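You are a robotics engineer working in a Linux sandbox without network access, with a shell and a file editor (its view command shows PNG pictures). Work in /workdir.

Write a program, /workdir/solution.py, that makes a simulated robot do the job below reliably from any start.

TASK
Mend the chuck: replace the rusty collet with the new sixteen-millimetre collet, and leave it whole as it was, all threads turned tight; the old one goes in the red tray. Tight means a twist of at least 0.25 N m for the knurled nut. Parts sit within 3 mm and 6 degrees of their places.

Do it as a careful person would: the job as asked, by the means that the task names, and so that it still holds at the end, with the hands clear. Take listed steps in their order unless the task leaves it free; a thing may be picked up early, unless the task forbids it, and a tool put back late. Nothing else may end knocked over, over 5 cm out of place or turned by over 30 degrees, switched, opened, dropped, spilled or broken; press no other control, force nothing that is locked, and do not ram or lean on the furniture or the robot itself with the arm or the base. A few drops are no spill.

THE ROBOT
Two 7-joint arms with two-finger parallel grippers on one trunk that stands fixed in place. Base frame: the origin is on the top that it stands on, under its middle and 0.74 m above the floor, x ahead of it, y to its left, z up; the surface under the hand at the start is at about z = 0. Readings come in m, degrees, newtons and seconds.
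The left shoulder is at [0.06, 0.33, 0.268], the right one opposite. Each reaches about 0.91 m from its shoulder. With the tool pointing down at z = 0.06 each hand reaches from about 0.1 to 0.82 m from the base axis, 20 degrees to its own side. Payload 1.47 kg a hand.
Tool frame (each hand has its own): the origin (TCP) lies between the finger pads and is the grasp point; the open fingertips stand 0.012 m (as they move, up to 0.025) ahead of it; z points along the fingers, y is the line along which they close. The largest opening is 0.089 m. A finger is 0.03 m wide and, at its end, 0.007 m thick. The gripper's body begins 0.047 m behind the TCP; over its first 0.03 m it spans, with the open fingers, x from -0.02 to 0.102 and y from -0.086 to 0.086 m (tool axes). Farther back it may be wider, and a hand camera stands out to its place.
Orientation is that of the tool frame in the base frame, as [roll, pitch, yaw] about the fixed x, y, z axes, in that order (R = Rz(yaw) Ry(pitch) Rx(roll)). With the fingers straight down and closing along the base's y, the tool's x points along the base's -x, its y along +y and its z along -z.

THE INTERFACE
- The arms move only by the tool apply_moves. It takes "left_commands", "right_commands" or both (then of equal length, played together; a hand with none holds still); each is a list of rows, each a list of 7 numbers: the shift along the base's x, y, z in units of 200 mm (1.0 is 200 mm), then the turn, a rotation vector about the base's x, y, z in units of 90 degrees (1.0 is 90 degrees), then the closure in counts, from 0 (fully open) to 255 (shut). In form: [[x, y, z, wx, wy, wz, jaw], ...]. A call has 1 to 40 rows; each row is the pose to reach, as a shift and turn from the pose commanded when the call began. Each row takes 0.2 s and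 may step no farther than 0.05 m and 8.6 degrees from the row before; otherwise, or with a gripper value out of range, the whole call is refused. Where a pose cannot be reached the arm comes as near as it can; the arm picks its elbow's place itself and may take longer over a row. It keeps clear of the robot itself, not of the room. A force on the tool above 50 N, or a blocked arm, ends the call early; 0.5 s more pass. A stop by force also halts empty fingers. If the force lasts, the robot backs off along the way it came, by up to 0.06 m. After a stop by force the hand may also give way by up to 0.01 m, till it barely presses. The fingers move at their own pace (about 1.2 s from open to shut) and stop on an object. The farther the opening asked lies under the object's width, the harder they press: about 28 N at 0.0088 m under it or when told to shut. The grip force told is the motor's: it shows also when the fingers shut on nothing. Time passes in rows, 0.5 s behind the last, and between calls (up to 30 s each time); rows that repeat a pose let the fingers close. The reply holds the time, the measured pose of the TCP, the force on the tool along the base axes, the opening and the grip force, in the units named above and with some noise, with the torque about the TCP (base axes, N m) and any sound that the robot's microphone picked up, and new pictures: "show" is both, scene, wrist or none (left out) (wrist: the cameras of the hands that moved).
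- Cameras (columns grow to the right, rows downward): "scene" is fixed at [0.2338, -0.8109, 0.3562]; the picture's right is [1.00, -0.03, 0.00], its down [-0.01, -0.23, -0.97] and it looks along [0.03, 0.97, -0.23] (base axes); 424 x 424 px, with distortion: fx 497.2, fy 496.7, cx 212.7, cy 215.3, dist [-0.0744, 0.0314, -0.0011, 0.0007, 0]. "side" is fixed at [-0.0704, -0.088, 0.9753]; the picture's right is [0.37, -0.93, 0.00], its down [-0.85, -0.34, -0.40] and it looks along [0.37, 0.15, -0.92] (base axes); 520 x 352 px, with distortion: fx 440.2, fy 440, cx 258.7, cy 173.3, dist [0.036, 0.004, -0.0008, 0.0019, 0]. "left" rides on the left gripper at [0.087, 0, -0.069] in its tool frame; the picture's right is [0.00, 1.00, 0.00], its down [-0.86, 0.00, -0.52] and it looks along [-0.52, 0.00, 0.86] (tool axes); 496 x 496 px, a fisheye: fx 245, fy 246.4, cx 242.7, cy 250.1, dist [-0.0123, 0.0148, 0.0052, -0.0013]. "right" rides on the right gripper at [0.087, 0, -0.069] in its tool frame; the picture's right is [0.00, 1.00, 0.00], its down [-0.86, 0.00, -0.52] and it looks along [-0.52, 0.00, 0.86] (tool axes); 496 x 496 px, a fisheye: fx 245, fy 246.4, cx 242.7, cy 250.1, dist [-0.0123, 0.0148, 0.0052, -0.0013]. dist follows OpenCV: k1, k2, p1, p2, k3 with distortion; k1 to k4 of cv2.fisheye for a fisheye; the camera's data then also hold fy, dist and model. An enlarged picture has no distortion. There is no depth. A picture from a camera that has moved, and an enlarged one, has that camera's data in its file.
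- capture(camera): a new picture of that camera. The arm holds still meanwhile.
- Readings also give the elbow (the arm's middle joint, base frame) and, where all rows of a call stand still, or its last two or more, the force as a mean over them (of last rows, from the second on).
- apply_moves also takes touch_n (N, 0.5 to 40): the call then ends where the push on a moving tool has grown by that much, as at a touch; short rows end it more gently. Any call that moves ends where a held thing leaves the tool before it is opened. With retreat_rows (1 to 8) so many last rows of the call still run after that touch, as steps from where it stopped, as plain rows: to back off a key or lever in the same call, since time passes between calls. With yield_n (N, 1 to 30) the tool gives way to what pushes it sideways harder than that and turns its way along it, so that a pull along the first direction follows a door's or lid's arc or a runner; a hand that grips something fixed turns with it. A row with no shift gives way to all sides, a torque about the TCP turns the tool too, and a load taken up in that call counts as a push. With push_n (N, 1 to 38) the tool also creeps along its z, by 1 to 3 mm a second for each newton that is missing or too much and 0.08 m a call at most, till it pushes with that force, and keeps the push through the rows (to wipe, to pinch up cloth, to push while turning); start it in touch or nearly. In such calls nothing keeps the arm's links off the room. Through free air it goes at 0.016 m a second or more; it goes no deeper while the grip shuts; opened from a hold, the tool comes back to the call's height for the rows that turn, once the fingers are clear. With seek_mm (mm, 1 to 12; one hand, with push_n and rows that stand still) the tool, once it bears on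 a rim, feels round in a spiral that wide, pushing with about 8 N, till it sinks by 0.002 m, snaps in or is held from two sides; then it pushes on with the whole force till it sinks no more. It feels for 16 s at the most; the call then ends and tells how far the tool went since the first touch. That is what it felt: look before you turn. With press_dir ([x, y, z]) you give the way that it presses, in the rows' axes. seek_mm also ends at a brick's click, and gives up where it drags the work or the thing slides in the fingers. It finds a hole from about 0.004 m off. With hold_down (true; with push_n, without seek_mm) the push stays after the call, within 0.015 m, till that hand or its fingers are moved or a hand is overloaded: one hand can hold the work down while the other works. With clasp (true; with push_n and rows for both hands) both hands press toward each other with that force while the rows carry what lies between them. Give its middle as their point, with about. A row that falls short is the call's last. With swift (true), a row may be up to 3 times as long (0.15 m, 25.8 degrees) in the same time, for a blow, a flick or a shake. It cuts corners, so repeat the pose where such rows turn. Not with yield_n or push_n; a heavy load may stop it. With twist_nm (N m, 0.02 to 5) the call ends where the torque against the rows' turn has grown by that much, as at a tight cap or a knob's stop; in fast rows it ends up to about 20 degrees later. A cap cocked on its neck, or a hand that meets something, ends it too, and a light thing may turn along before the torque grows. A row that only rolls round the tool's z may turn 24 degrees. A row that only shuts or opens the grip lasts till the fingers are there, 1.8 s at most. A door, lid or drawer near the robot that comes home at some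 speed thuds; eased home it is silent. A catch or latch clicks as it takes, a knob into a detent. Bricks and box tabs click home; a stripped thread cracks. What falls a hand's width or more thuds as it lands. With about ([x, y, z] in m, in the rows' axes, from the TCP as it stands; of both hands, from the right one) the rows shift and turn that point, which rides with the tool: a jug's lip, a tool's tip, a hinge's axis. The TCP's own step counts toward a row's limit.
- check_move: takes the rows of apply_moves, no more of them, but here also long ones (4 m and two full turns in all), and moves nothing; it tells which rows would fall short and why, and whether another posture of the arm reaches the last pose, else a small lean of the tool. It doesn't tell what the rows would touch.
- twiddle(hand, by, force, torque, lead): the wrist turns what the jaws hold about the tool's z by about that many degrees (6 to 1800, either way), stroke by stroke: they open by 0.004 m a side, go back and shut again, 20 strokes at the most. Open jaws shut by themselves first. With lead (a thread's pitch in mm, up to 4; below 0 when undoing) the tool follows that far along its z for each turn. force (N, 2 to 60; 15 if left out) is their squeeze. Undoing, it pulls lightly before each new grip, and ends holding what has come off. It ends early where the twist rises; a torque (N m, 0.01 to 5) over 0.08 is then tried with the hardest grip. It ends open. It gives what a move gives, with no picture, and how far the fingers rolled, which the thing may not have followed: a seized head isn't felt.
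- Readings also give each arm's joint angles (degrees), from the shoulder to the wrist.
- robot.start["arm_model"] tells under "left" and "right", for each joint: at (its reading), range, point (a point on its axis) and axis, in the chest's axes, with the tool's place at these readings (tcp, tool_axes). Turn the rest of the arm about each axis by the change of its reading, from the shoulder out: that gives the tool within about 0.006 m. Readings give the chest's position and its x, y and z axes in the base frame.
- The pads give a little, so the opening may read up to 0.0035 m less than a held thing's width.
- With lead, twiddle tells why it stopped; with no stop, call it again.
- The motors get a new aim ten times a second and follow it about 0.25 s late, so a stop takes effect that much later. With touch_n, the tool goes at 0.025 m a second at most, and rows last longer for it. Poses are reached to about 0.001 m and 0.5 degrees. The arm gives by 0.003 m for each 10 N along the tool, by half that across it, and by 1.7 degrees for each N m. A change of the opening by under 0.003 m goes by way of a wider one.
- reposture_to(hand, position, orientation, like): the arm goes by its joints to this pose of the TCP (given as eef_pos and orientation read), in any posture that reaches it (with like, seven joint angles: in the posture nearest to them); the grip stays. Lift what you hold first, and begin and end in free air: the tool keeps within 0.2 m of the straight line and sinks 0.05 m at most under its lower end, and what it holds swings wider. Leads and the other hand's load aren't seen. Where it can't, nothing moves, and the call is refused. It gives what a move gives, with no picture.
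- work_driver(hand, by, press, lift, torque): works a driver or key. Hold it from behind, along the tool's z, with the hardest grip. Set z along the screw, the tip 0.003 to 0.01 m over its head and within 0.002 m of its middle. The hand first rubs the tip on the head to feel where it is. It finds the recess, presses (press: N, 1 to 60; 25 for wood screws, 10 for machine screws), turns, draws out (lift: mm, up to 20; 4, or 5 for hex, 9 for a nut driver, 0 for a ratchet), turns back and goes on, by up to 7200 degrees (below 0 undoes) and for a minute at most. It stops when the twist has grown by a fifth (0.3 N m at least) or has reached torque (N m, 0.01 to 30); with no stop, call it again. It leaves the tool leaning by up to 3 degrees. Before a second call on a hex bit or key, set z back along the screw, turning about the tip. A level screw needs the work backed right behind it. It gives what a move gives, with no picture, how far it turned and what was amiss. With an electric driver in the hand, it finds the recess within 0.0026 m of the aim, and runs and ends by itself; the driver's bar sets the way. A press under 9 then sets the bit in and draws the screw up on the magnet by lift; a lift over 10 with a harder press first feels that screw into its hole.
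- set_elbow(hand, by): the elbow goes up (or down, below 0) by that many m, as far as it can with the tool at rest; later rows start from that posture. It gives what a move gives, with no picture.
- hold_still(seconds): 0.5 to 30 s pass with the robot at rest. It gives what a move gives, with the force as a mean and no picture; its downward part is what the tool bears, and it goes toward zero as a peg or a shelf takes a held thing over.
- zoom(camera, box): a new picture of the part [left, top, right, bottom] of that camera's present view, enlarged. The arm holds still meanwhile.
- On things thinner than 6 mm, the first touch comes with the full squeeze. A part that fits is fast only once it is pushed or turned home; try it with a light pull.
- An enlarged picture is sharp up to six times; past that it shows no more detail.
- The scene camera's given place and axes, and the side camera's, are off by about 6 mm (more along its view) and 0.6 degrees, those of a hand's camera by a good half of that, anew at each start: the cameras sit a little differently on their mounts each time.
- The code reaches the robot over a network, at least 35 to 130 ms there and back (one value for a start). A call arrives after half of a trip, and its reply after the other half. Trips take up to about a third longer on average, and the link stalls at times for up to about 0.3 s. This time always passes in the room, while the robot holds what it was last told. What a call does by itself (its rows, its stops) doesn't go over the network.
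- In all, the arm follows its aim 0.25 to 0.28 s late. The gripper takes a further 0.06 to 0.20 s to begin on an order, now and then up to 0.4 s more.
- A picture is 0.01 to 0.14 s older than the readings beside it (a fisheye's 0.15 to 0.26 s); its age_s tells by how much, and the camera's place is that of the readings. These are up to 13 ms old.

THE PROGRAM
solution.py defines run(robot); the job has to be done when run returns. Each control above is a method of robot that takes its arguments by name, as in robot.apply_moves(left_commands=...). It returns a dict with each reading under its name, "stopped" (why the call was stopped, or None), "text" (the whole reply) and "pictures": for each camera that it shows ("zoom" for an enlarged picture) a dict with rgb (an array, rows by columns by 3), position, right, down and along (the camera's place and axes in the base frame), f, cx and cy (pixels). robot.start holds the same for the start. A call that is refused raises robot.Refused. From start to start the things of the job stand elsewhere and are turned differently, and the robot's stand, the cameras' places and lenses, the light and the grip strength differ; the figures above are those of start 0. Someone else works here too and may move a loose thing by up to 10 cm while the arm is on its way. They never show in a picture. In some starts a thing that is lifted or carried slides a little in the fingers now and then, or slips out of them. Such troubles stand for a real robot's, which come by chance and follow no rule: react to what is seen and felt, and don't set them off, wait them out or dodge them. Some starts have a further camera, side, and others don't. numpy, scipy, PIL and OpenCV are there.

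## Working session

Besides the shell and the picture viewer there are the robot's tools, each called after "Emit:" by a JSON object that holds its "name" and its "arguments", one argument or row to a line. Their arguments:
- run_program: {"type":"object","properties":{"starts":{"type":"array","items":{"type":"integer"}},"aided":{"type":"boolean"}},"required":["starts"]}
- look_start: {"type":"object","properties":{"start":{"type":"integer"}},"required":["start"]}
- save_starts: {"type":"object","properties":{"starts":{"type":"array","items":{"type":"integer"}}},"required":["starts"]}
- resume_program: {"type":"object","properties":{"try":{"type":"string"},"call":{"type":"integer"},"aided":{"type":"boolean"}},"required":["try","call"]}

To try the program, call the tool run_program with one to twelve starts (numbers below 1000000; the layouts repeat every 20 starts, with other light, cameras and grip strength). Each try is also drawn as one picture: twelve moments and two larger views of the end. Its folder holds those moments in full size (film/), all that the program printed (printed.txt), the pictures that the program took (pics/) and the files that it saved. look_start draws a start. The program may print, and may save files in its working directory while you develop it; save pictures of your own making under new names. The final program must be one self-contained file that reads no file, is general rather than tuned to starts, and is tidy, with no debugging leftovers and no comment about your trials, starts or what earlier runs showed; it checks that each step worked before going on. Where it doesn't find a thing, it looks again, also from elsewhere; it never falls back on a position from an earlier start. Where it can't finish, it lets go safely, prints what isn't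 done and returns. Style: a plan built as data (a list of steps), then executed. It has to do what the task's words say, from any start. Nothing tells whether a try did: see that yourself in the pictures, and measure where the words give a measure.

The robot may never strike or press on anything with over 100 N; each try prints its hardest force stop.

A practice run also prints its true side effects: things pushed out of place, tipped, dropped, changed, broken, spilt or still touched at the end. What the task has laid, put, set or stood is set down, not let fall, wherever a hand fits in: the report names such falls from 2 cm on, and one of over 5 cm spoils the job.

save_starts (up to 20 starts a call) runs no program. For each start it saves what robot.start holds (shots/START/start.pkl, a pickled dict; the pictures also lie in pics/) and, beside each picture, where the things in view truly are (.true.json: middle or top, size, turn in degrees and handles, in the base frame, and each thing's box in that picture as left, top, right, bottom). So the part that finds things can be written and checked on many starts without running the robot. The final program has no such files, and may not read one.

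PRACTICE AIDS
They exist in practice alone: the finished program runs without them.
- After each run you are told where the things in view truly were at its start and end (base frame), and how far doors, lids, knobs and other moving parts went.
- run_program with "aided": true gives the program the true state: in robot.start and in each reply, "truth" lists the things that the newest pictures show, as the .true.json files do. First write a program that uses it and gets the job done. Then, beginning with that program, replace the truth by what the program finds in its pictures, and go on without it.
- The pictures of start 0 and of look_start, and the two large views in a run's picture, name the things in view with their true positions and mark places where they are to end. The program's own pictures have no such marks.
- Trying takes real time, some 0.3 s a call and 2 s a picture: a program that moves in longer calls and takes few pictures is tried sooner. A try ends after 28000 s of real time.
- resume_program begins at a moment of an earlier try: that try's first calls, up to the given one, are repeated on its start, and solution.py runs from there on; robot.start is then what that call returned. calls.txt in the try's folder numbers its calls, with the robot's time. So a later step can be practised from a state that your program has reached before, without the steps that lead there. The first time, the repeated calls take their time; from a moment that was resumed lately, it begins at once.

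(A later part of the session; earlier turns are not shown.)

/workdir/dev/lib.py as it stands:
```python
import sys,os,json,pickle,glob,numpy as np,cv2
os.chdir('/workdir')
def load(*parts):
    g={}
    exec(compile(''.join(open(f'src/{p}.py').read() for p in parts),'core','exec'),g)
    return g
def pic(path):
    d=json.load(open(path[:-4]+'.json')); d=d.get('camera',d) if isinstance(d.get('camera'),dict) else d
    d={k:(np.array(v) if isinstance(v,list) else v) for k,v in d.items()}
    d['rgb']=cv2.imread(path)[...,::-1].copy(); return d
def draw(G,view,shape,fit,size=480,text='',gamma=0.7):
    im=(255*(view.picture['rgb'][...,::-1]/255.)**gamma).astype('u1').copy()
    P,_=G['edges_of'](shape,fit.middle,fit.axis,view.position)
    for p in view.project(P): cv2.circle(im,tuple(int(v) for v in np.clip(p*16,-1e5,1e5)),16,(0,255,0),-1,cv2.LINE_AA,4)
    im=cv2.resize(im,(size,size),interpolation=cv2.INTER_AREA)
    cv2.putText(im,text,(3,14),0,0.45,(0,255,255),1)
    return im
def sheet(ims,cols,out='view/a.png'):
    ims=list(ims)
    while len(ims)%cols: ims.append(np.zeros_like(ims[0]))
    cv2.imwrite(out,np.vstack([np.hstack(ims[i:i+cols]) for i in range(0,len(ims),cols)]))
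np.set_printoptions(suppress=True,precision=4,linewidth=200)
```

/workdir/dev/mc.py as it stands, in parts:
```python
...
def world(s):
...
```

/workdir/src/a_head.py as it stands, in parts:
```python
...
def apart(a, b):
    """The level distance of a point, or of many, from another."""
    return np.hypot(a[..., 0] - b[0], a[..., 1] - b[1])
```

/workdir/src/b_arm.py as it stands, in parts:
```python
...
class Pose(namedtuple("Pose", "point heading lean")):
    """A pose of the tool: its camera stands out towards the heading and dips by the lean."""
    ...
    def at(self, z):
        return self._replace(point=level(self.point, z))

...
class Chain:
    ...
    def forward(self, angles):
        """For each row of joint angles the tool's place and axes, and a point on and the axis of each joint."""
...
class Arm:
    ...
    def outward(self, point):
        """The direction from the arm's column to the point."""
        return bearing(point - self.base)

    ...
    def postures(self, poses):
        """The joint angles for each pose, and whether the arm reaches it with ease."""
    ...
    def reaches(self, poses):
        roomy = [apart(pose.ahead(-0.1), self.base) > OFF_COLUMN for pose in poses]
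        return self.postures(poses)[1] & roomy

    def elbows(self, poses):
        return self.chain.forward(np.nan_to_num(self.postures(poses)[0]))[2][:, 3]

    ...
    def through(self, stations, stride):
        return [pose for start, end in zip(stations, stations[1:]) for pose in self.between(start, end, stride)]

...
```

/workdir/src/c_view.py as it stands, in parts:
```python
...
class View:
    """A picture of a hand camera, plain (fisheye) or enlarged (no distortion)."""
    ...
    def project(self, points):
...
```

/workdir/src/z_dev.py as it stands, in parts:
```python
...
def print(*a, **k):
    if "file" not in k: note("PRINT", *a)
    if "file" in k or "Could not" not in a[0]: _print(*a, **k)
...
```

View /tmp/m167b.png

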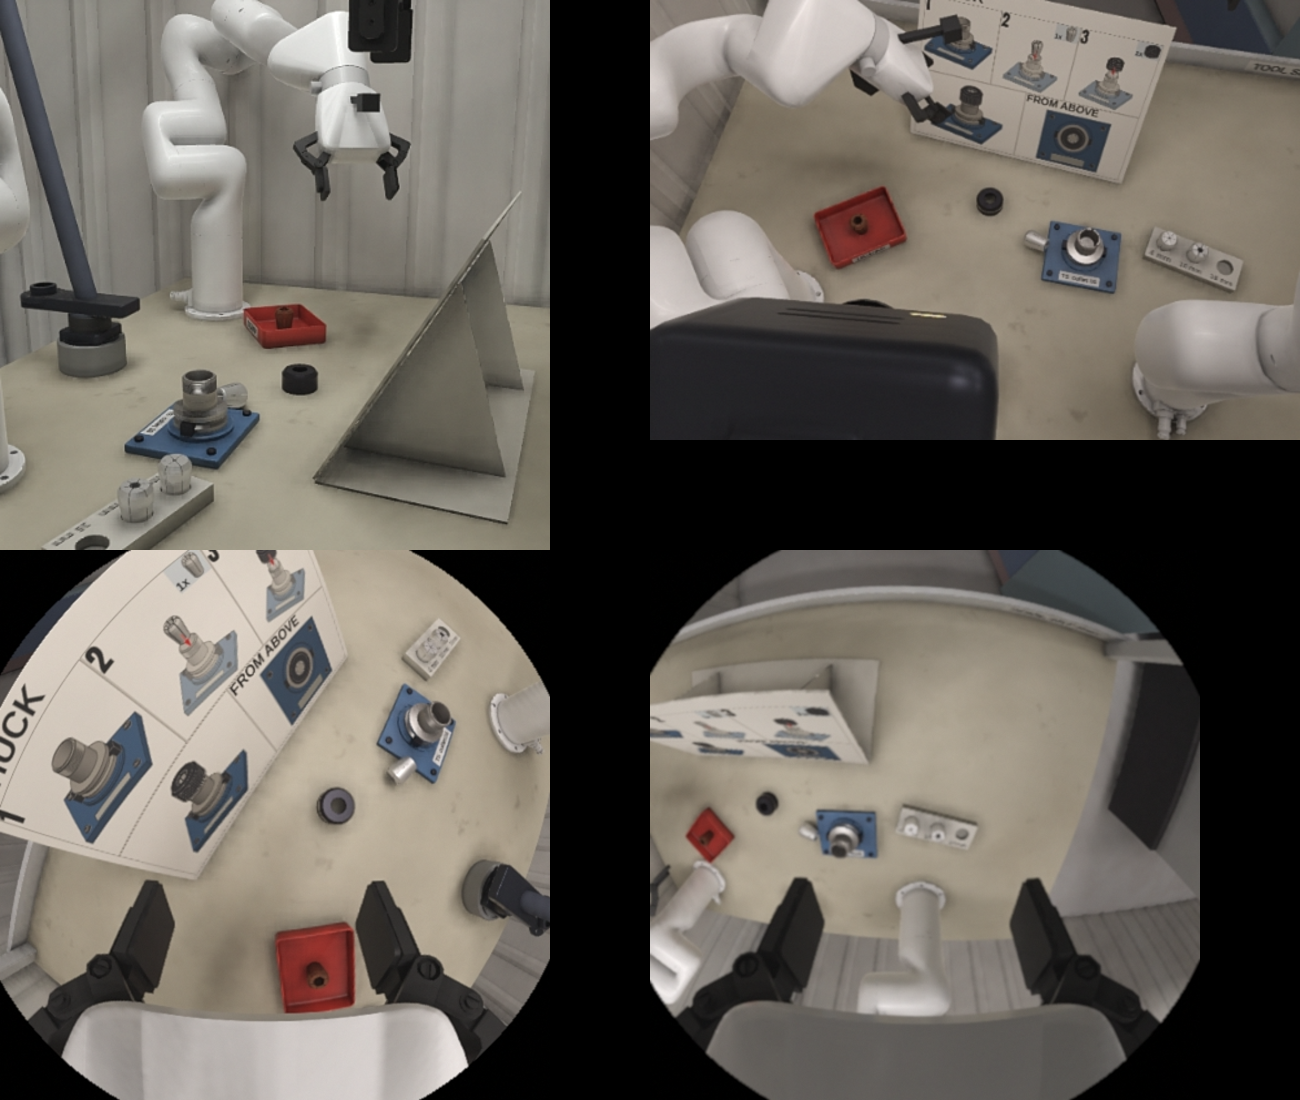

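```bash
cd /workdir && cat dev/ed.py; ls dev shots | head -120 | tr '\n' ' '; echo; sed -n 1,80p dev/mc.py; nproc
```

```text
def sub(path, pairs):
    s=open('/workdir/src/'+path+'.py').read()
    for a,b in pairs:
        assert s.count(a)==1,(path,a,s.count(a))
        s=s.replace(a,b)
    open('/workdir/src/'+path+'.py','w').write(s)
dev: base.py cal.py e1.py ed.py exp_head.py grid.py kin.py leaf.py lib.py mc.py mont.py n.sh plate.py show.py stats.py sum.sh t1.py t10.py t11.py t12.py t13.py t14.py t15.py t16.py t2.py t3.py t4.py t40.py t5.py t50.py t51.py t52.py t6.py t60.py t61.py t62.py t63.py t64.py t7.py t8.py t9.py  shots: 0 1 10 11 12 13 14 15 16 17 18 19 2 3 4 5 6 7 8 9 
import sys,time; sys.path.insert(0,'/workdir/dev')
from lib import *
G=load('a_head','b_arm','c_view','d_find','e_bench')
globals().update({k:v for k,v in G.items() if not k.startswith('__')})
class R: pass
def world(s):
    st=pickle.load(open(f'shots/{s}/start.pkl','rb')); T={}
    for f in glob.glob(f'shots/{s}/pics/*.true.json'):
        for t in json.load(open(f))['things']: T[t['name']]=t
    r=R(); r.start=st; link=Link(r); arms=Arm(link,'right'),Arm(link,'left'); b=Bench(arms)
    b.chuck=level(T['knurled nut']['centre'])
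    b.tray=Placed(level(T['red tray']['top']),T['red tray']['yaw'])
    b.leaflet=Placed(level(T['collet leaflet']['centre']),T['collet leaflet']['yaw'])
    b.taken[:]=0.5
    b.taken[(GRID[...,0]>0.0)&(GRID[...,0]<0.6)&(np.abs(GRID[...,1])<0.5)]=0
    d=(GRID-b.leaflet.point); b.taken[(np.abs(d@unit(b.leaflet.yaw))<0.26)&(d@unit(b.leaflet.yaw+90)>-0.105)]=0.5
    for a in arms: b.taken[cells_near(a.base,0.08)]=0.5
    b.taken[cells_near(np.zeros(3),0.06)]=0.5
    b.taken[cells_near(b.chuck,0.085)]=1; b.taken[beside_box(GRID,b.tray,TRAY_HALF)<0.008]=1
    c=T.get('four-millimetre collet')
    if c: b.taken[beside_box(GRID,Placed(level(c['centre'])+0.054*unit(c['yaw']),c['yaw']),(0.09,0.032))<0]=1
    return arms,b,T
if __name__=='__main__':
  rng=np.random.default_rng(int(sys.argv[1])); N=int(sys.argv[2]); part={'c':NEW_COLLET,'n':NUT}[sys.argv[3]]
  for s in map(int,sys.argv[4:] or range(20)):
    try: arms,b,T=world(s)
    except KeyError as e: print(s,'missing',e); continue
    P=Planner(b); b.mind_clutter(b.chuck)
    if part.slits:
        nut=P.stances(arms[0],NUT,P.spare_places(NUT,[UP],4,0.05))[0].place.middle; b.taken[cells_near(nut,0.032)]=1
    base=b.taken.copy(); out=[]; t0=time.time()
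    for k in range(N):
        b.taken=base.copy(); b.mind_clutter(b.chuck)
        while True:
            p=b.chuck+rng.uniform(0.09,0.28)*unit(rng.uniform(0,360))
            if p[0]>0.08 and read_plan(b.bare,p[None])[0]>0.02: break
        ax=tilted(part.lying,rng.uniform(0,360)) if rng.random()<(0.85 if part.slits else 0.3) else -UP
        place=resting(part,p,ax); goal=Place(level(b.chuck,COLLET_HOME if part.slits else NUT_LOOSE)); arm=arms[0]; seq=''
        first=place
        for n in range(7):
            b.taken=base.copy(); b.taken[cells_near(place.middle,0.03)]=1; b.mind_clutter(place.middle)
            try:
                m=P.next_move(part,place,[goal],arm)
                if not m: raise Trouble("no hand gets at")
            except Trouble as e: seq+=f'!{str(e)[:14]}@{np.round(place.middle[:2],2)}{bearing(place.axis):.0f}/{place.axis[2]:.0f}'; break
            arm=m.arm; place=m.goal; seq+='G' if place is goal else 'u' if place.axis[2]>0.9 else 'i' if place.axis[2]<-0.9 else 'l'
            if place is goal: break
        out.append(seq)
    print(s,f'{time.time()-t0:.0f}s',*out,flush=True)
2
```

```bash
cd /workdir && grep -l -r "forearm\|blocked" runs/*/printed.txt runs/*/notes.txt 2>/dev/null | head -30; grep -h -r "blocked" runs/*/notes.txt | cut -c1-200 | head -30; python3 - <<'E'
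import glob,re,numpy as np
rows=[]
for f in glob.glob('runs/*/joints.txt'):
    if int(f.split('/')[1][:3])<48: continue
    for l in open(f):
        if l.split()[1]!='l': continue
        v=[np.array(x.split(),float) for x in re.findall(r'\[([^\]]*)\]',l)]
        rows.append((v[3][1],f,l.strip()))
rows.sort(reverse=True)
print(len(rows))
for r in rows[:25]: print(r[1].split('/')[1],r[2])
E
```

```text
runs/008_start1/printed.txt
runs/008_start11/printed.txt
runs/008_start8/printed.txt
runs/047_start111/printed.txt
runs/066_start167/printed.txt
runs/068_start167/printed.txt
runs/024_start7/notes.txt
runs/028_start8/notes.txt
runs/036_start51/notes.txt
runs/037_start51/notes.txt
runs/050_start74/notes.txt
160.8 r STOP stopped in row 5 (left hand): the arm was blocked (forearm on something outside); the commanded pose is now the measured one
160.8 r PRINT Could not put the rusty collet in the red tray: the left arm was stopped: stopped in row 5 (left hand): the arm was blocked (forearm on something outside); the commanded pose is now the 
169.0 r STOP stopped in row 3 (left hand): the arm was blocked (forearm on something outside); the commanded pose is now the measured one
169.0 r PRINT Could not put the rusty collet in the red tray: the left arm was stopped: stopped in row 3 (left hand): the arm was blocked (forearm on something outside); the commanded pose is now the 
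177.7 r STOP stopped in row 3 (left hand): the arm was blocked (forearm on something outside); the commanded pose is now the measured one
177.7 r PRINT Could not put the rusty collet in the red tray: the left arm was stopped: stopped in row 3 (left hand): the arm was blocked (forearm on something outside); the commanded pose is now the 
186.9 r STOP stopped in row 3 (left hand): the arm was blocked (forearm on something outside); the commanded pose is now the measured one
186.9 r PRINT Could not put the rusty collet in the red tray: the left arm was stopped: stopped in row 3 (left hand): the arm was blocked (forearm on something outside); the commanded pose is now the 
193.3 r STOP stopped in row 3 (left hand): the arm was blocked (forearm on something outside); the commanded pose is now the measured one
193.3 r PRINT Could not put the rusty collet in the red tray: the left arm was stopped: stopped in row 3 (left hand): the arm was blocked (forearm on something outside); the commanded pose is now the 
205.4 r STOP stopped in row 3 (left hand): the arm was blocked (forearm on something outside); the commanded pose is now the measured one
205.4 r PRINT Could not put the rusty collet in the red tray: the left arm was stopped: stopped in row 3 (left hand): the arm was blocked (forearm on something outside); the commanded pose is now the 
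218.6 r STOP stopped in row 3 (left hand): the arm was blocked (forearm on something outside); the commanded pose is now the measured one
218.6 r PRINT Could not put the rusty collet in the red tray: the left arm was stopped: stopped in row 3 (left hand): the arm was blocked (forearm on something outside); the commanded pose is now the 
231.2 r STOP stopped in row 4 (left hand): the arm was blocked (forearm on something outside); the commanded pose is now the measured one
231.2 r PRINT Could not put the rusty collet in the red tray: the left arm was stopped: stopped in row 4 (left hand): the arm was blocked (forearm on something outside); the commanded pose is now the 
480.1 r STOP stopped in row 21 (right hand): the arm was blocked (upper arm on something outside); the commanded pose is now the measured one
480.1 r PRINT Could not seat the new collet in the chuck: the right arm was stopped: stopped in row 21 (right hand): the arm was blocked (upper arm on something outside); the commanded pose is now the
187.9 l STOP stopped in row 2 (left hand): the arm was blocked (forearm on something outside); the commanded pose is now the measured one
192.6 l STOP stopped in row 4 (left hand): the arm was blocked (forearm on something outside); the commanded pose is now the measured one
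192.6 l PRINT Could not let go: the left arm was stopped: stopped in row 4 (left hand): the arm was blocked (forearm on something outside); the commanded pose is now the measured one.
266.6 l STOP stopped in row 2 (left hand): the arm was blocked (forearm on something outside); the commanded pose is now the measured one
271.1 l STOP stopped in row 3 (left hand): the arm was blocked (forearm on something outside); the commanded pose is now the measured one
271.1 l PRINT Could not let go: the left arm was stopped: stopped in row 3 (left hand): the arm was blocked (forearm on something outside); the commanded pose is now the measured one.
430.6 r STOP stopped in row 8 (right hand): the arm was blocked; the commanded pose is now the measured one
430.6 r PRINT Could not seat the new collet in the chuck: the right arm was stopped: stopped in row 8 (right hand): the arm was blocked; the commanded pose is now the measured one.
1359
064_start159 299.7 l apply [0.219 0.024 0.141] [-180.  -62. -112.] [ 104  -59  -84  171   12   16 -100] [0.17 0.56 0.42]
064_start159 291.9 l apply [0.211 0.004 0.142] [ 180.  -63. -112.] [ 111  -60  -85  170   14   11 -100] [0.2  0.55 0.42]
064_start148 2.4 l apply [0.472 0.357 0.38 ] [-180.    0.  180.] [ 102  -58  -55  100  -49  113 -140] [0.15 0.55 0.45]
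064_start159 295.4 l apply [0.21  0.005 0.116] [-180.  -62. -112.] [ 116  -61  -92  170   13    7 -103] [0.22 0.54 0.41]
064_start159 293.3 l apply [0.21  0.002 0.144] [-180.  -62. -112.] [112 -60 -84 170  15  10 -99] [0.21 0.54 0.42]
064_start159 298.4 l apply [0.21  0.003 0.103] [-180.  -62. -112.] [ 119  -62  -96  169   13    5 -106] [0.23 0.53 0.4 ]
064_start159 297.2 l apply [0.21  0.004 0.103] [-180.  -62. -112.] [ 118  -61  -96  169   13    5 -106] [0.23 0.53 0.41]
064_start159 301.3 l set_e [0.22  0.023 0.142] [-180.  -62. -112.] [  97  -36  -66  166   62   32 -134] [0.13 0.48 0.52]
050_start120 642.4 l apply [0.381 0.245 0.419] [180.   0. -15.] [ 72 -35 -36 108 -20 101  23] [0.05 0.47 0.53]
064_start159 2.4 l apply [0.409 0.216 0.38 ] [-180.    0.  180.] [  70  -29  -38  112  -17   91 -145] [0.06 0.44 0.55]
049_start119 2.1 l apply [0.349 0.173 0.381] [180.   0. 180.] [  62  -31  -23  118  -12   91 -138] [0.03 0.44 0.55]
064_start148 30.1 l apply [0.213 0.062 0.147] [-180.    0. -160.] [ 88 -29 -28 155 -17  52 -87] [0.08 0.43 0.55]
050_start74 61.1 l apply [0.281 0.13  0.14 ] [-180.   -0. -177.] [  63  -29  -21  158  -13   50 -125] [0.03 0.43 0.55]
050_start74 60.1 l apply [0.28 0.13 0.14] [-180.    0. -177.] [  62  -30  -21  158  -13   50 -124] [0.03 0.43 0.55]
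050_start74 59.1 l apply [0.281 0.129 0.14 ] [-180.   -0. -177.] [  63  -29  -21  158  -13   50 -125] [0.03 0.43 0.55]
050_start120 658.2 l apply [0.385 0.272 0.419] [-180.    0.  -10.] [ 51 -30 -27 109 -13  98  15] [0.01 0.43 0.55]
050_start120 652.7 l set_e [0.381 0.245 0.419] [180.   0. -15.] [ 55 -30 -27 109 -13  98  14] [0.02 0.43 0.55]
049_start111 161.3 l apply [0.177 0.23  0.115] [180.  21. -26.] [ 40 -40  -5 168   1  72  10] [-0.05  0.43  0.53]
064_start148 31.2 l set_e [0.213 0.062 0.147] [-180.    0. -160.] [ 76 -27 -16 156  -9  50 -93] [0.06 0.42 0.55]
064_start134 60.8 l apply [0.282 0.131 0.14 ] [ 180.   -0. -177.] [  58  -28  -16  158  -10   50 -127] [0.02 0.42 0.55]
064_start134 59.9 l apply [0.282 0.131 0.14 ] [-180.    0. -177.] [  58  -28  -16  158  -10   50 -127] [0.02 0.42 0.55]
049_start111 169.7 l apply [0.185 0.226 0.105] [-180.   21.  -26.] [ 39 -36  -4 168   1  68  10] [-0.04  0.42  0.54]
049_start111 163.5 l apply [0.178 0.23  0.1  ] [-180.   21.  -26.] [ 40 -37  -5 170   1  68  10] [-0.04  0.42  0.53]
049_start111 162.2 l apply [0.179 0.229 0.1  ] [-180.   21.  -26.] [ 40 -37  -5 170   1  68  10] [-0.04  0.42  0.53]
064_start148 26.0 l apply [0.212 0.062 0.147] [-180.   -0.  -60.] [ 69 -26  -9 156  -5  50   4] [0.04 0.41 0.55]
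```

```bash
cd /workdir && cat > dev/t70.py <<'E'
import sys; sys.path.insert(0,'/workdir/dev')
from mc import *
np.set_printoptions(suppress=True,precision=3,linewidth=200)
arms,b,T=world(7)
L=arms[1]
p=Pose(np.array([0.3702,0.1268,0.2664]),-61.2,-30.9)
print(L.postures([p]),L.elbows([p]))
print(L.chain.forward(np.array([[49.8,-43.0,-22.7,155.4,1.2,38.7,-32.8]]))[2])
start=Pose(np.array([0.3854,0.2723,0.4197]),-9.9,0)
print('out',L.outward(start.point),L.outward(p.point),apart(p.point,L.base))
for lean in (-42,-49,-56,-63):
  goal=Pose(np.array([0.256,-0.076+0.0,0.07]),-110,lean)
  for h in (0.115,0.15,0.22):
    first,last=(q.at(max(q.point[2],h)) for q in (start,goal))
    for st in ((first,last),(first,first._replace(lean=0),last._replace(lean=0),last)):
        way=L.through(st,0.02); e=L.elbows(way)
        print(lean,h,len(st),'max y',e[:,1].max().round(3),'min x',e[:,0].min().round(3),'unreach',(~L.reaches(way)).sum(),'end',e[-1])
E
python3 dev/t70.py; cat dev/lib.py | head -30; grep -h -B3 -A1 "^187.9\|^266.6" runs/036_start51/joints.txt runs/037_start51/joints.txt | head -20; grep -h -B2 "^480.1" runs/028_start8/joints.txt; grep -h -B2 "^160.8" runs/024_start7/joints.txt; grep -h -B2 "^430.6" runs/050_start74/joints.txt
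```

```text
(array([[ 34.923, -40.275,  -8.455, 155.023,  17.599,  40.156, -45.023]]), array([ True])) [[-0.058  0.422  0.525]]
[[[ 0.06   0.33   0.268]
  [ 0.06   0.33   0.268]
  [-0.069  0.483  0.482]
  [-0.031  0.469  0.515]
  [ 0.248  0.266  0.445]
  [ 0.248  0.266  0.445]
  [ 0.334  0.195  0.394]]]
out -10.055183100848176 -33.22725454141732 0.3708291790029474
-42 0.115 2 max y 0.4 min x -0.039 unreach 0 end [0.091 0.285 0.561]
-42 0.115 4 max y 0.357 min x -0.017 unreach 0 end [0.091 0.285 0.561]
-42 0.15 2 max y 0.403 min x -0.038 unreach 0 end [0.082 0.314 0.565]
-42 0.15 4 max y 0.356 min x -0.017 unreach 0 end [0.082 0.314 0.565]
-42 0.22 2 max y 0.411 min x -0.037 unreach 0 end [0.066 0.362 0.564]
-42 0.22 4 max y 0.362 min x -0.017 unreach 0 end [0.066 0.362 0.564]
-49 0.115 2 max y 0.407 min x -0.046 unreach 0 end [0.095 0.282 0.56 ]
-49 0.115 4 max y 0.357 min x -0.017 unreach 0 end [0.095 0.282 0.56 ]
-49 0.15 2 max y 0.412 min x -0.045 unreach 0 end [0.085 0.312 0.564]
-49 0.15 4 max y 0.356 min x -0.017 unreach 0 end [0.085 0.312 0.564]
-49 0.22 2 max y 0.421 min x -0.044 unreach 0 end [0.068 0.364 0.564]
-49 0.22 4 max y 0.364 min x -0.017 unreach 0 end [0.068 0.364 0.564]
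-56 0.115 2 max y 0.415 min x -0.052 unreach 0 end [0.102 0.274 0.557]
-56 0.115 4 max y 0.357 min x -0.017 unreach 0 end [0.102 0.274 0.557]
-56 0.15 2 max y 0.42 min x -0.052 unreach 0 end [0.09  0.306 0.563]
-56 0.15 4 max y 0.356 min x -0.017 unreach 0 end [0.09  0.306 0.563]
-56 0.22 2 max y 0.43 min x -0.051 unreach 0 end [0.072 0.362 0.564]
-56 0.22 4 max y 0.364 min x -0.017 unreach 0 end [0.072 0.362 0.564]
-63 0.115 2 max y 0.422 min x -0.059 unreach 0 end [0.11  0.261 0.553]
-63 0.115 4 max y 0.357 min x -0.017 unreach 0 end [0.11  0.261 0.553]
-63 0.15 2 max y 0.427 min x -0.059 unreach 0 end [0.097 0.295 0.561]
-63 0.15 4 max y 0.356 min x -0.017 unreach 0 end [0.097 0.295 0.561]
-63 0.22 2 max y 0.438 min x -0.058 unreach 0 end [0.076 0.355 0.564]
-63 0.22 4 max y 0.364 min x -0.017 unreach 0 end [0.076 0.355 0.564]
import sys,os,json,pickle,glob,numpy as np,cv2
os.chdir('/workdir')
def load(*parts):
    g={}
    exec(compile(''.join(open(f'src/{p}.py').read() for p in parts),'core','exec'),g)
    return g
def pic(path):
    d=json.load(open(path[:-4]+'.json')); d=d.get('camera',d) if isinstance(d.get('camera'),dict) else d
    d={k:(np.array(v) if isinstance(v,list) else v) for k,v in d.items()}
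    d['rgb']=cv2.imread(path)[...,::-1].copy(); return d
def draw(G,view,shape,fit,size=480,text='',gamma=0.7):
    im=(255*(view.picture['rgb'][...,::-1]/255.)**gamma).astype('u1').copy()
    P,_=G['edges_of'](shape,fit.middle,fit.axis,view.position)
    for p in view.project(P): cv2.circle(im,tuple(int(v) for v in np.clip(p*16,-1e5,1e5)),16,(0,255,0),-1,cv2.LINE_AA,4)
    im=cv2.resize(im,(size,size),interpolation=cv2.INTER_AREA)
    cv2.putText(im,text,(3,14),0,0.45,(0,255,255),1)
    return im
def sheet(ims,cols,out='view/a.png'):
    ims=list(ims)
    while len(ims)%cols: ims.append(np.zeros_like(ims[0]))
    cv2.imwrite(out,np.vstack([np.hstack(ims[i:i+cols]) for i in range(0,len(ims),cols)]))
np.set_printoptions(suppress=True,precision=4,linewidth=200)
180.3 r apply [ 0.384 -0.274  0.419] [180.   0.  10.] [ 15 -26  -4 110  -2  96   2] [-0.01 -0.35  0.55]
184.6 l apply [0.21  0.179 0.12 ] [-180.   21.  -45.] [ 47 -24  -1 157   0  68   0] [0.01 0.38 0.56]
186.1 l apply [0.21  0.178 0.119] [-180.   -1.  -45.] [ 46 -51  -1 176  -1  54   1] [-0.08  0.47  0.49]
187.9 l apply [0.204 0.189 0.117] [-179.   -1.  -46.] [ 43 -55   3 177   2  57  -2] [-0.1   0.47  0.48]
189.3 l apply [0.204 0.189 0.117] [-179.   -1.  -46.] [ 43 -55   3 177   2  57  -2] [-0.1   0.47  0.48]
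--
259.6 l apply [ 0.21  -0.166  0.147] [180.  21. -74.] [61 32 16 86 -7 84  4] [0.14 0.15 0.49]
263.9 l apply [0.209 0.177 0.121] [180.  21. -46.] [ 44 -24   1 157   1  68  -1] [0.01 0.38 0.56]
265.5 l apply [0.209 0.176 0.119] [180.  -2. -46.] [ 45 -52   1 176   1  54  -1] [-0.08  0.47  0.49]
266.6 l apply [0.203 0.189 0.118] [-180.   -2.  -46.] [ 44 -57   1 178   1  57  -2] [-0.1   0.48  0.47]
268.1 l apply [0.202 0.19  0.117] [-180.   -1.  -46.] [ 44 -57   1 178   1  58  -2] [-0.1   0.48  0.47]
473.5 r apply [-0.026  0.122  0.291] [180. -14.  35.] [164 -12 -52 116 -26  70  86] [ 0.1  -0.3   0.56]
474.4 r set_e [-0.026  0.122  0.291] [180. -14.  35.] [164 -12 -52 116 -26  70  86] [ 0.1  -0.3   0.56]
480.1 r apply [ 0.383 -0.217  0.414] [180.  -1.  12.] [110 -54 -44 106 -39 113  51] [ 0.17 -0.52  0.47]
422.6 l apply [0.384 0.388 0.42 ] [-180.    0.   10.] [  2 -26  -8 110  -4  96   4] [-0.02  0.34  0.56]
428.4 l apply [0.386 0.274 0.419] [-180.    0.  -10.] [ 12 -25  -1 110   0  96   0] [-0.02  0.35  0.55]
430.6 r apply [ 0.362 -0.463  0.42 ] [180.   0. -23.] [ -4 -26 -14 110  -6  96   6] [-0.03 -0.34  0.55]grep: runs/024_start7/joints.txt: No such file or directory
```

```bash
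cd /workdir && cat > dev/t71.py <<'E'
import sys; sys.path.insert(0,'/workdir/dev')
from mc import *
D='runs/066_start168/pics/'
fs=sorted([f for f in glob.glob(D+'*.png') if 'left' in f or 'right' in f],key=lambda f:int(os.path.basename(f).split('_')[0]))
ims=[]
for f in fs[2:18]:
    v=View(pic(f)); im=v.picture['rgb'][...,::-1].copy()
    p=v.project(np.array([-0.057,-0.094,0.015])); cv2.circle(im,tuple(int(x) for x in p),16,(0,255,0),1)
    cv2.line(im,(0,350),(496,350),(0,0,255),1)
    cv2.putText(im,os.path.basename(f)+str(v.position.round(2)),(3,14),0,0.5,(0,255,255),1); ims.append(cv2.resize(im,(420,420)))
sheet(ims,4,'/tmp/m168.png')
E
python3 dev/t71.py
```

```text
(no output)
```

View /tmp/m168.png

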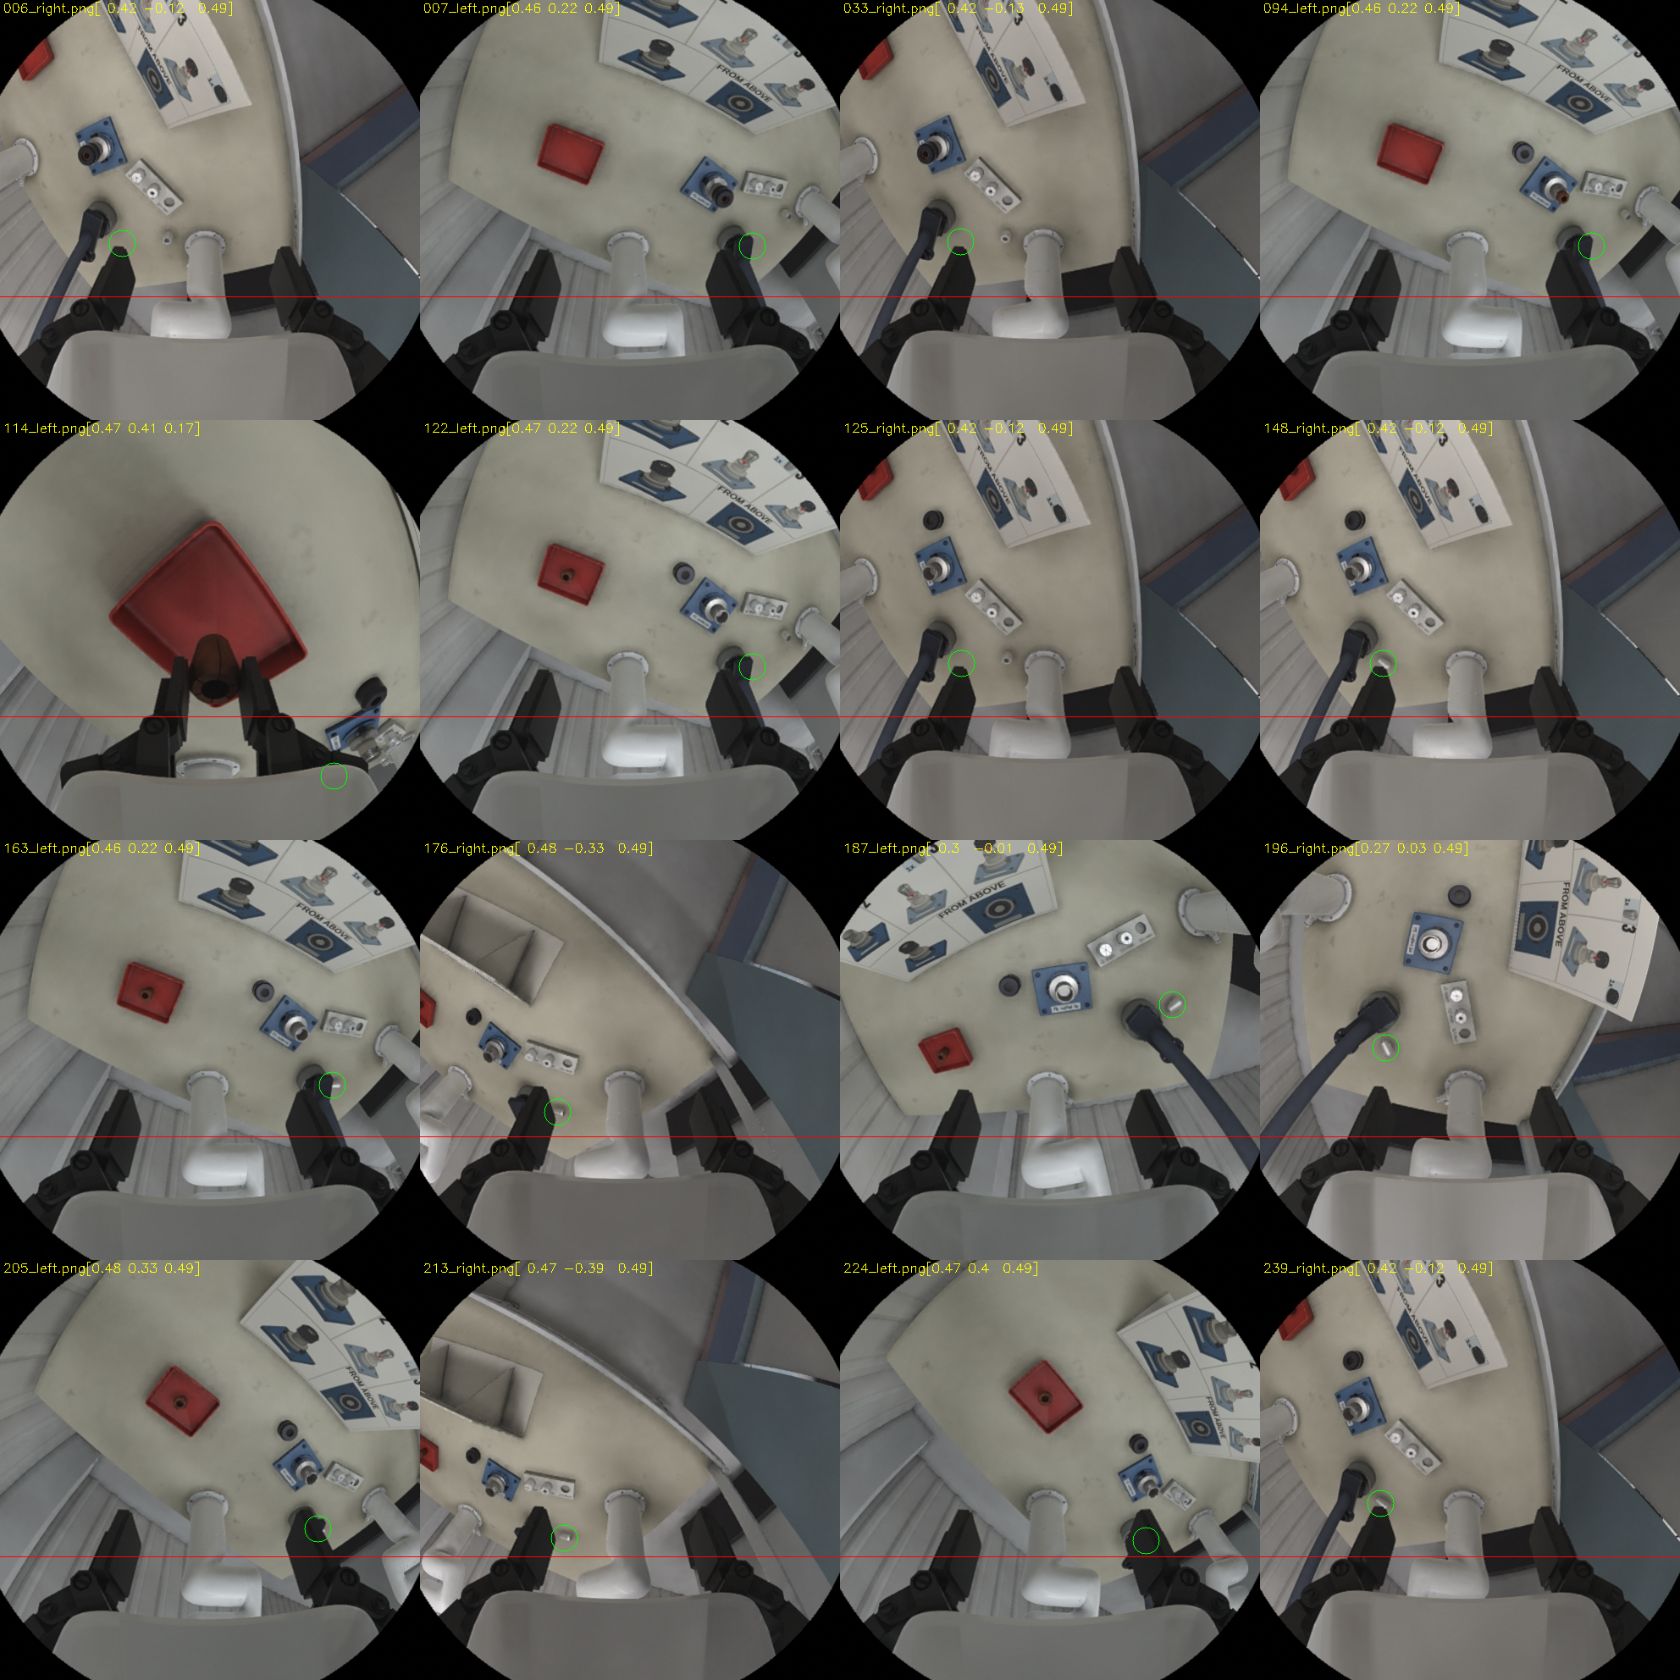

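```bash
cd /workdir && cat > dev/t72.py <<'E'
import sys; sys.path.insert(0,'/workdir/dev')
from mc import *
D='runs/066_start168/pics/'
ims=[]
for f in ('187_left','196_right','148_right'):
    v=View(pic(D+f+'.png')); im=cv2.resize((255*(v.picture['rgb'][...,::-1]/255.)**0.7).astype('u1'),None,fx=1.3,fy=1.3)
    for slope,col in ((0,(0,255,0)),(0.13,(0,255,255)),(0.26,(0,0,255))):
        for z in np.arange(0.1,0.5,0.05):
            p=v.project(np.array([-slope*(z-0.1),0,z]))*1.3; cv2.circle(im,tuple(int(x) for x in p),2,col,-1)
    ims.append(im)
sheet(ims,3,'/tmp/m168.png')
E
python3 dev/t72.py
```

```text
(no output)
```

View /tmp/m168.png

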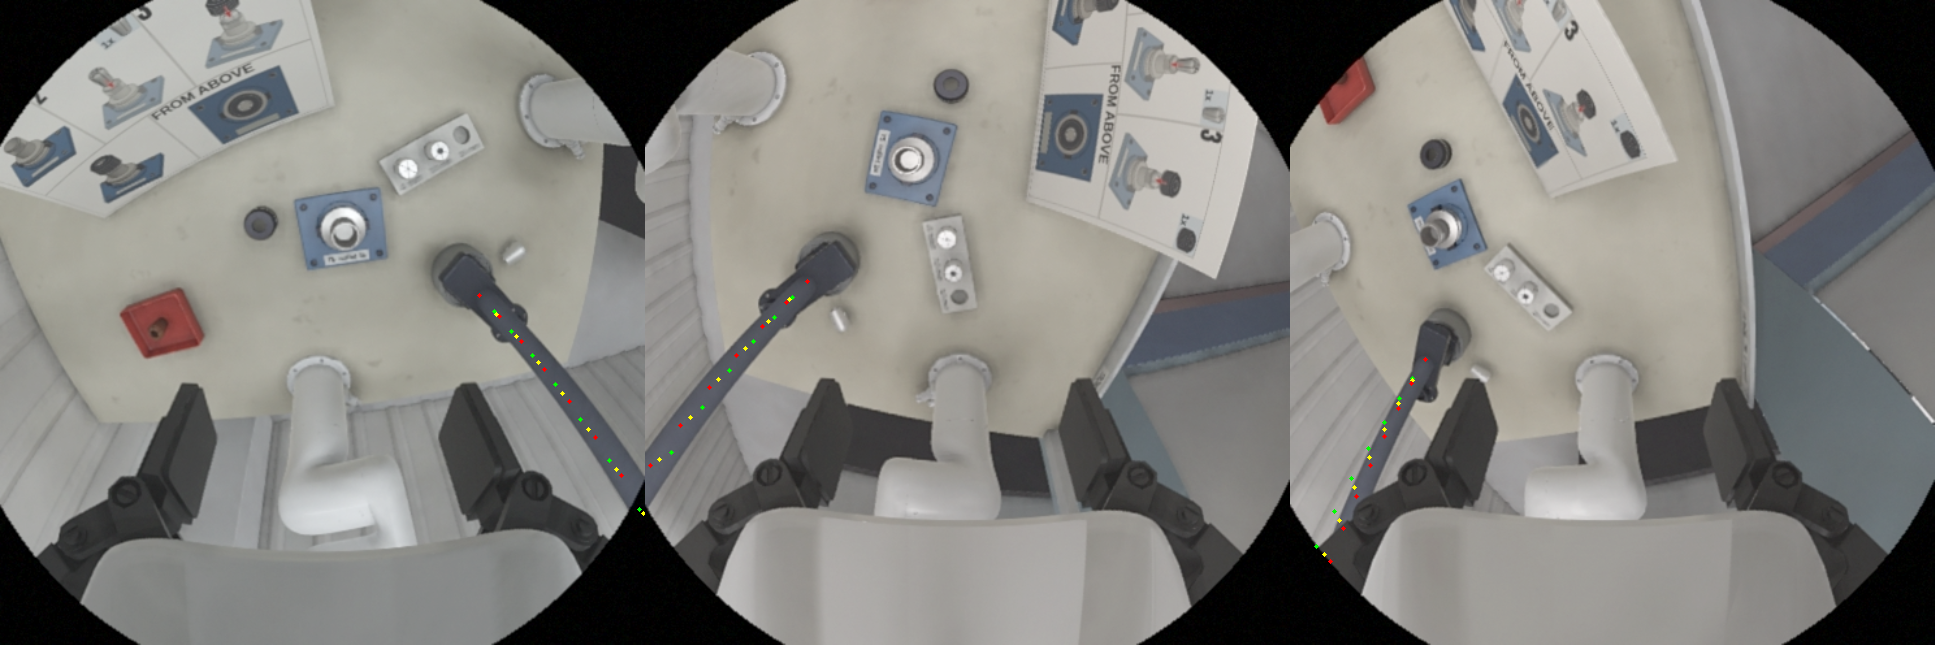

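```bash
cd /workdir && cat > dev/t72.py <<'E'
import sys; sys.path.insert(0,'/workdir/dev')
from mc import *
ims=[]
for f in ('runs/068_start167/pics/'+sorted(f for f in os.listdir('runs/068_start167/pics') if f.endswith('scene.png'))[-1],'runs/066_start168/pics/000_scene.png'):
    v=View(pic(f)); im=(255*(v.picture['rgb'][...,::-1]/255.)**0.7).astype('u1'); k=850/len(im); im=cv2.resize(im,(850,850))
    for slope,col in ((0,(0,255,0)),(0.13,(0,255,255)),(0.26,(0,0,255))):
        for z in np.arange(0.1,0.5,0.05):
            p=v.project(np.array([-slope*(z-0.1),0,z]))*k; cv2.circle(im,tuple(int(x) for x in p),2,col,-1)
    for x in np.arange(-0.1,0.11,0.02):
        p=v.project(np.array([x,0,0.1]))*k; cv2.circle(im,tuple(int(x) for x in p),2,(255,0,255),-1)
    ims.append(im)
sheet(ims,2,'/tmp/m168.png')
E
python3 dev/t72.py
```

```text
(no output)
```

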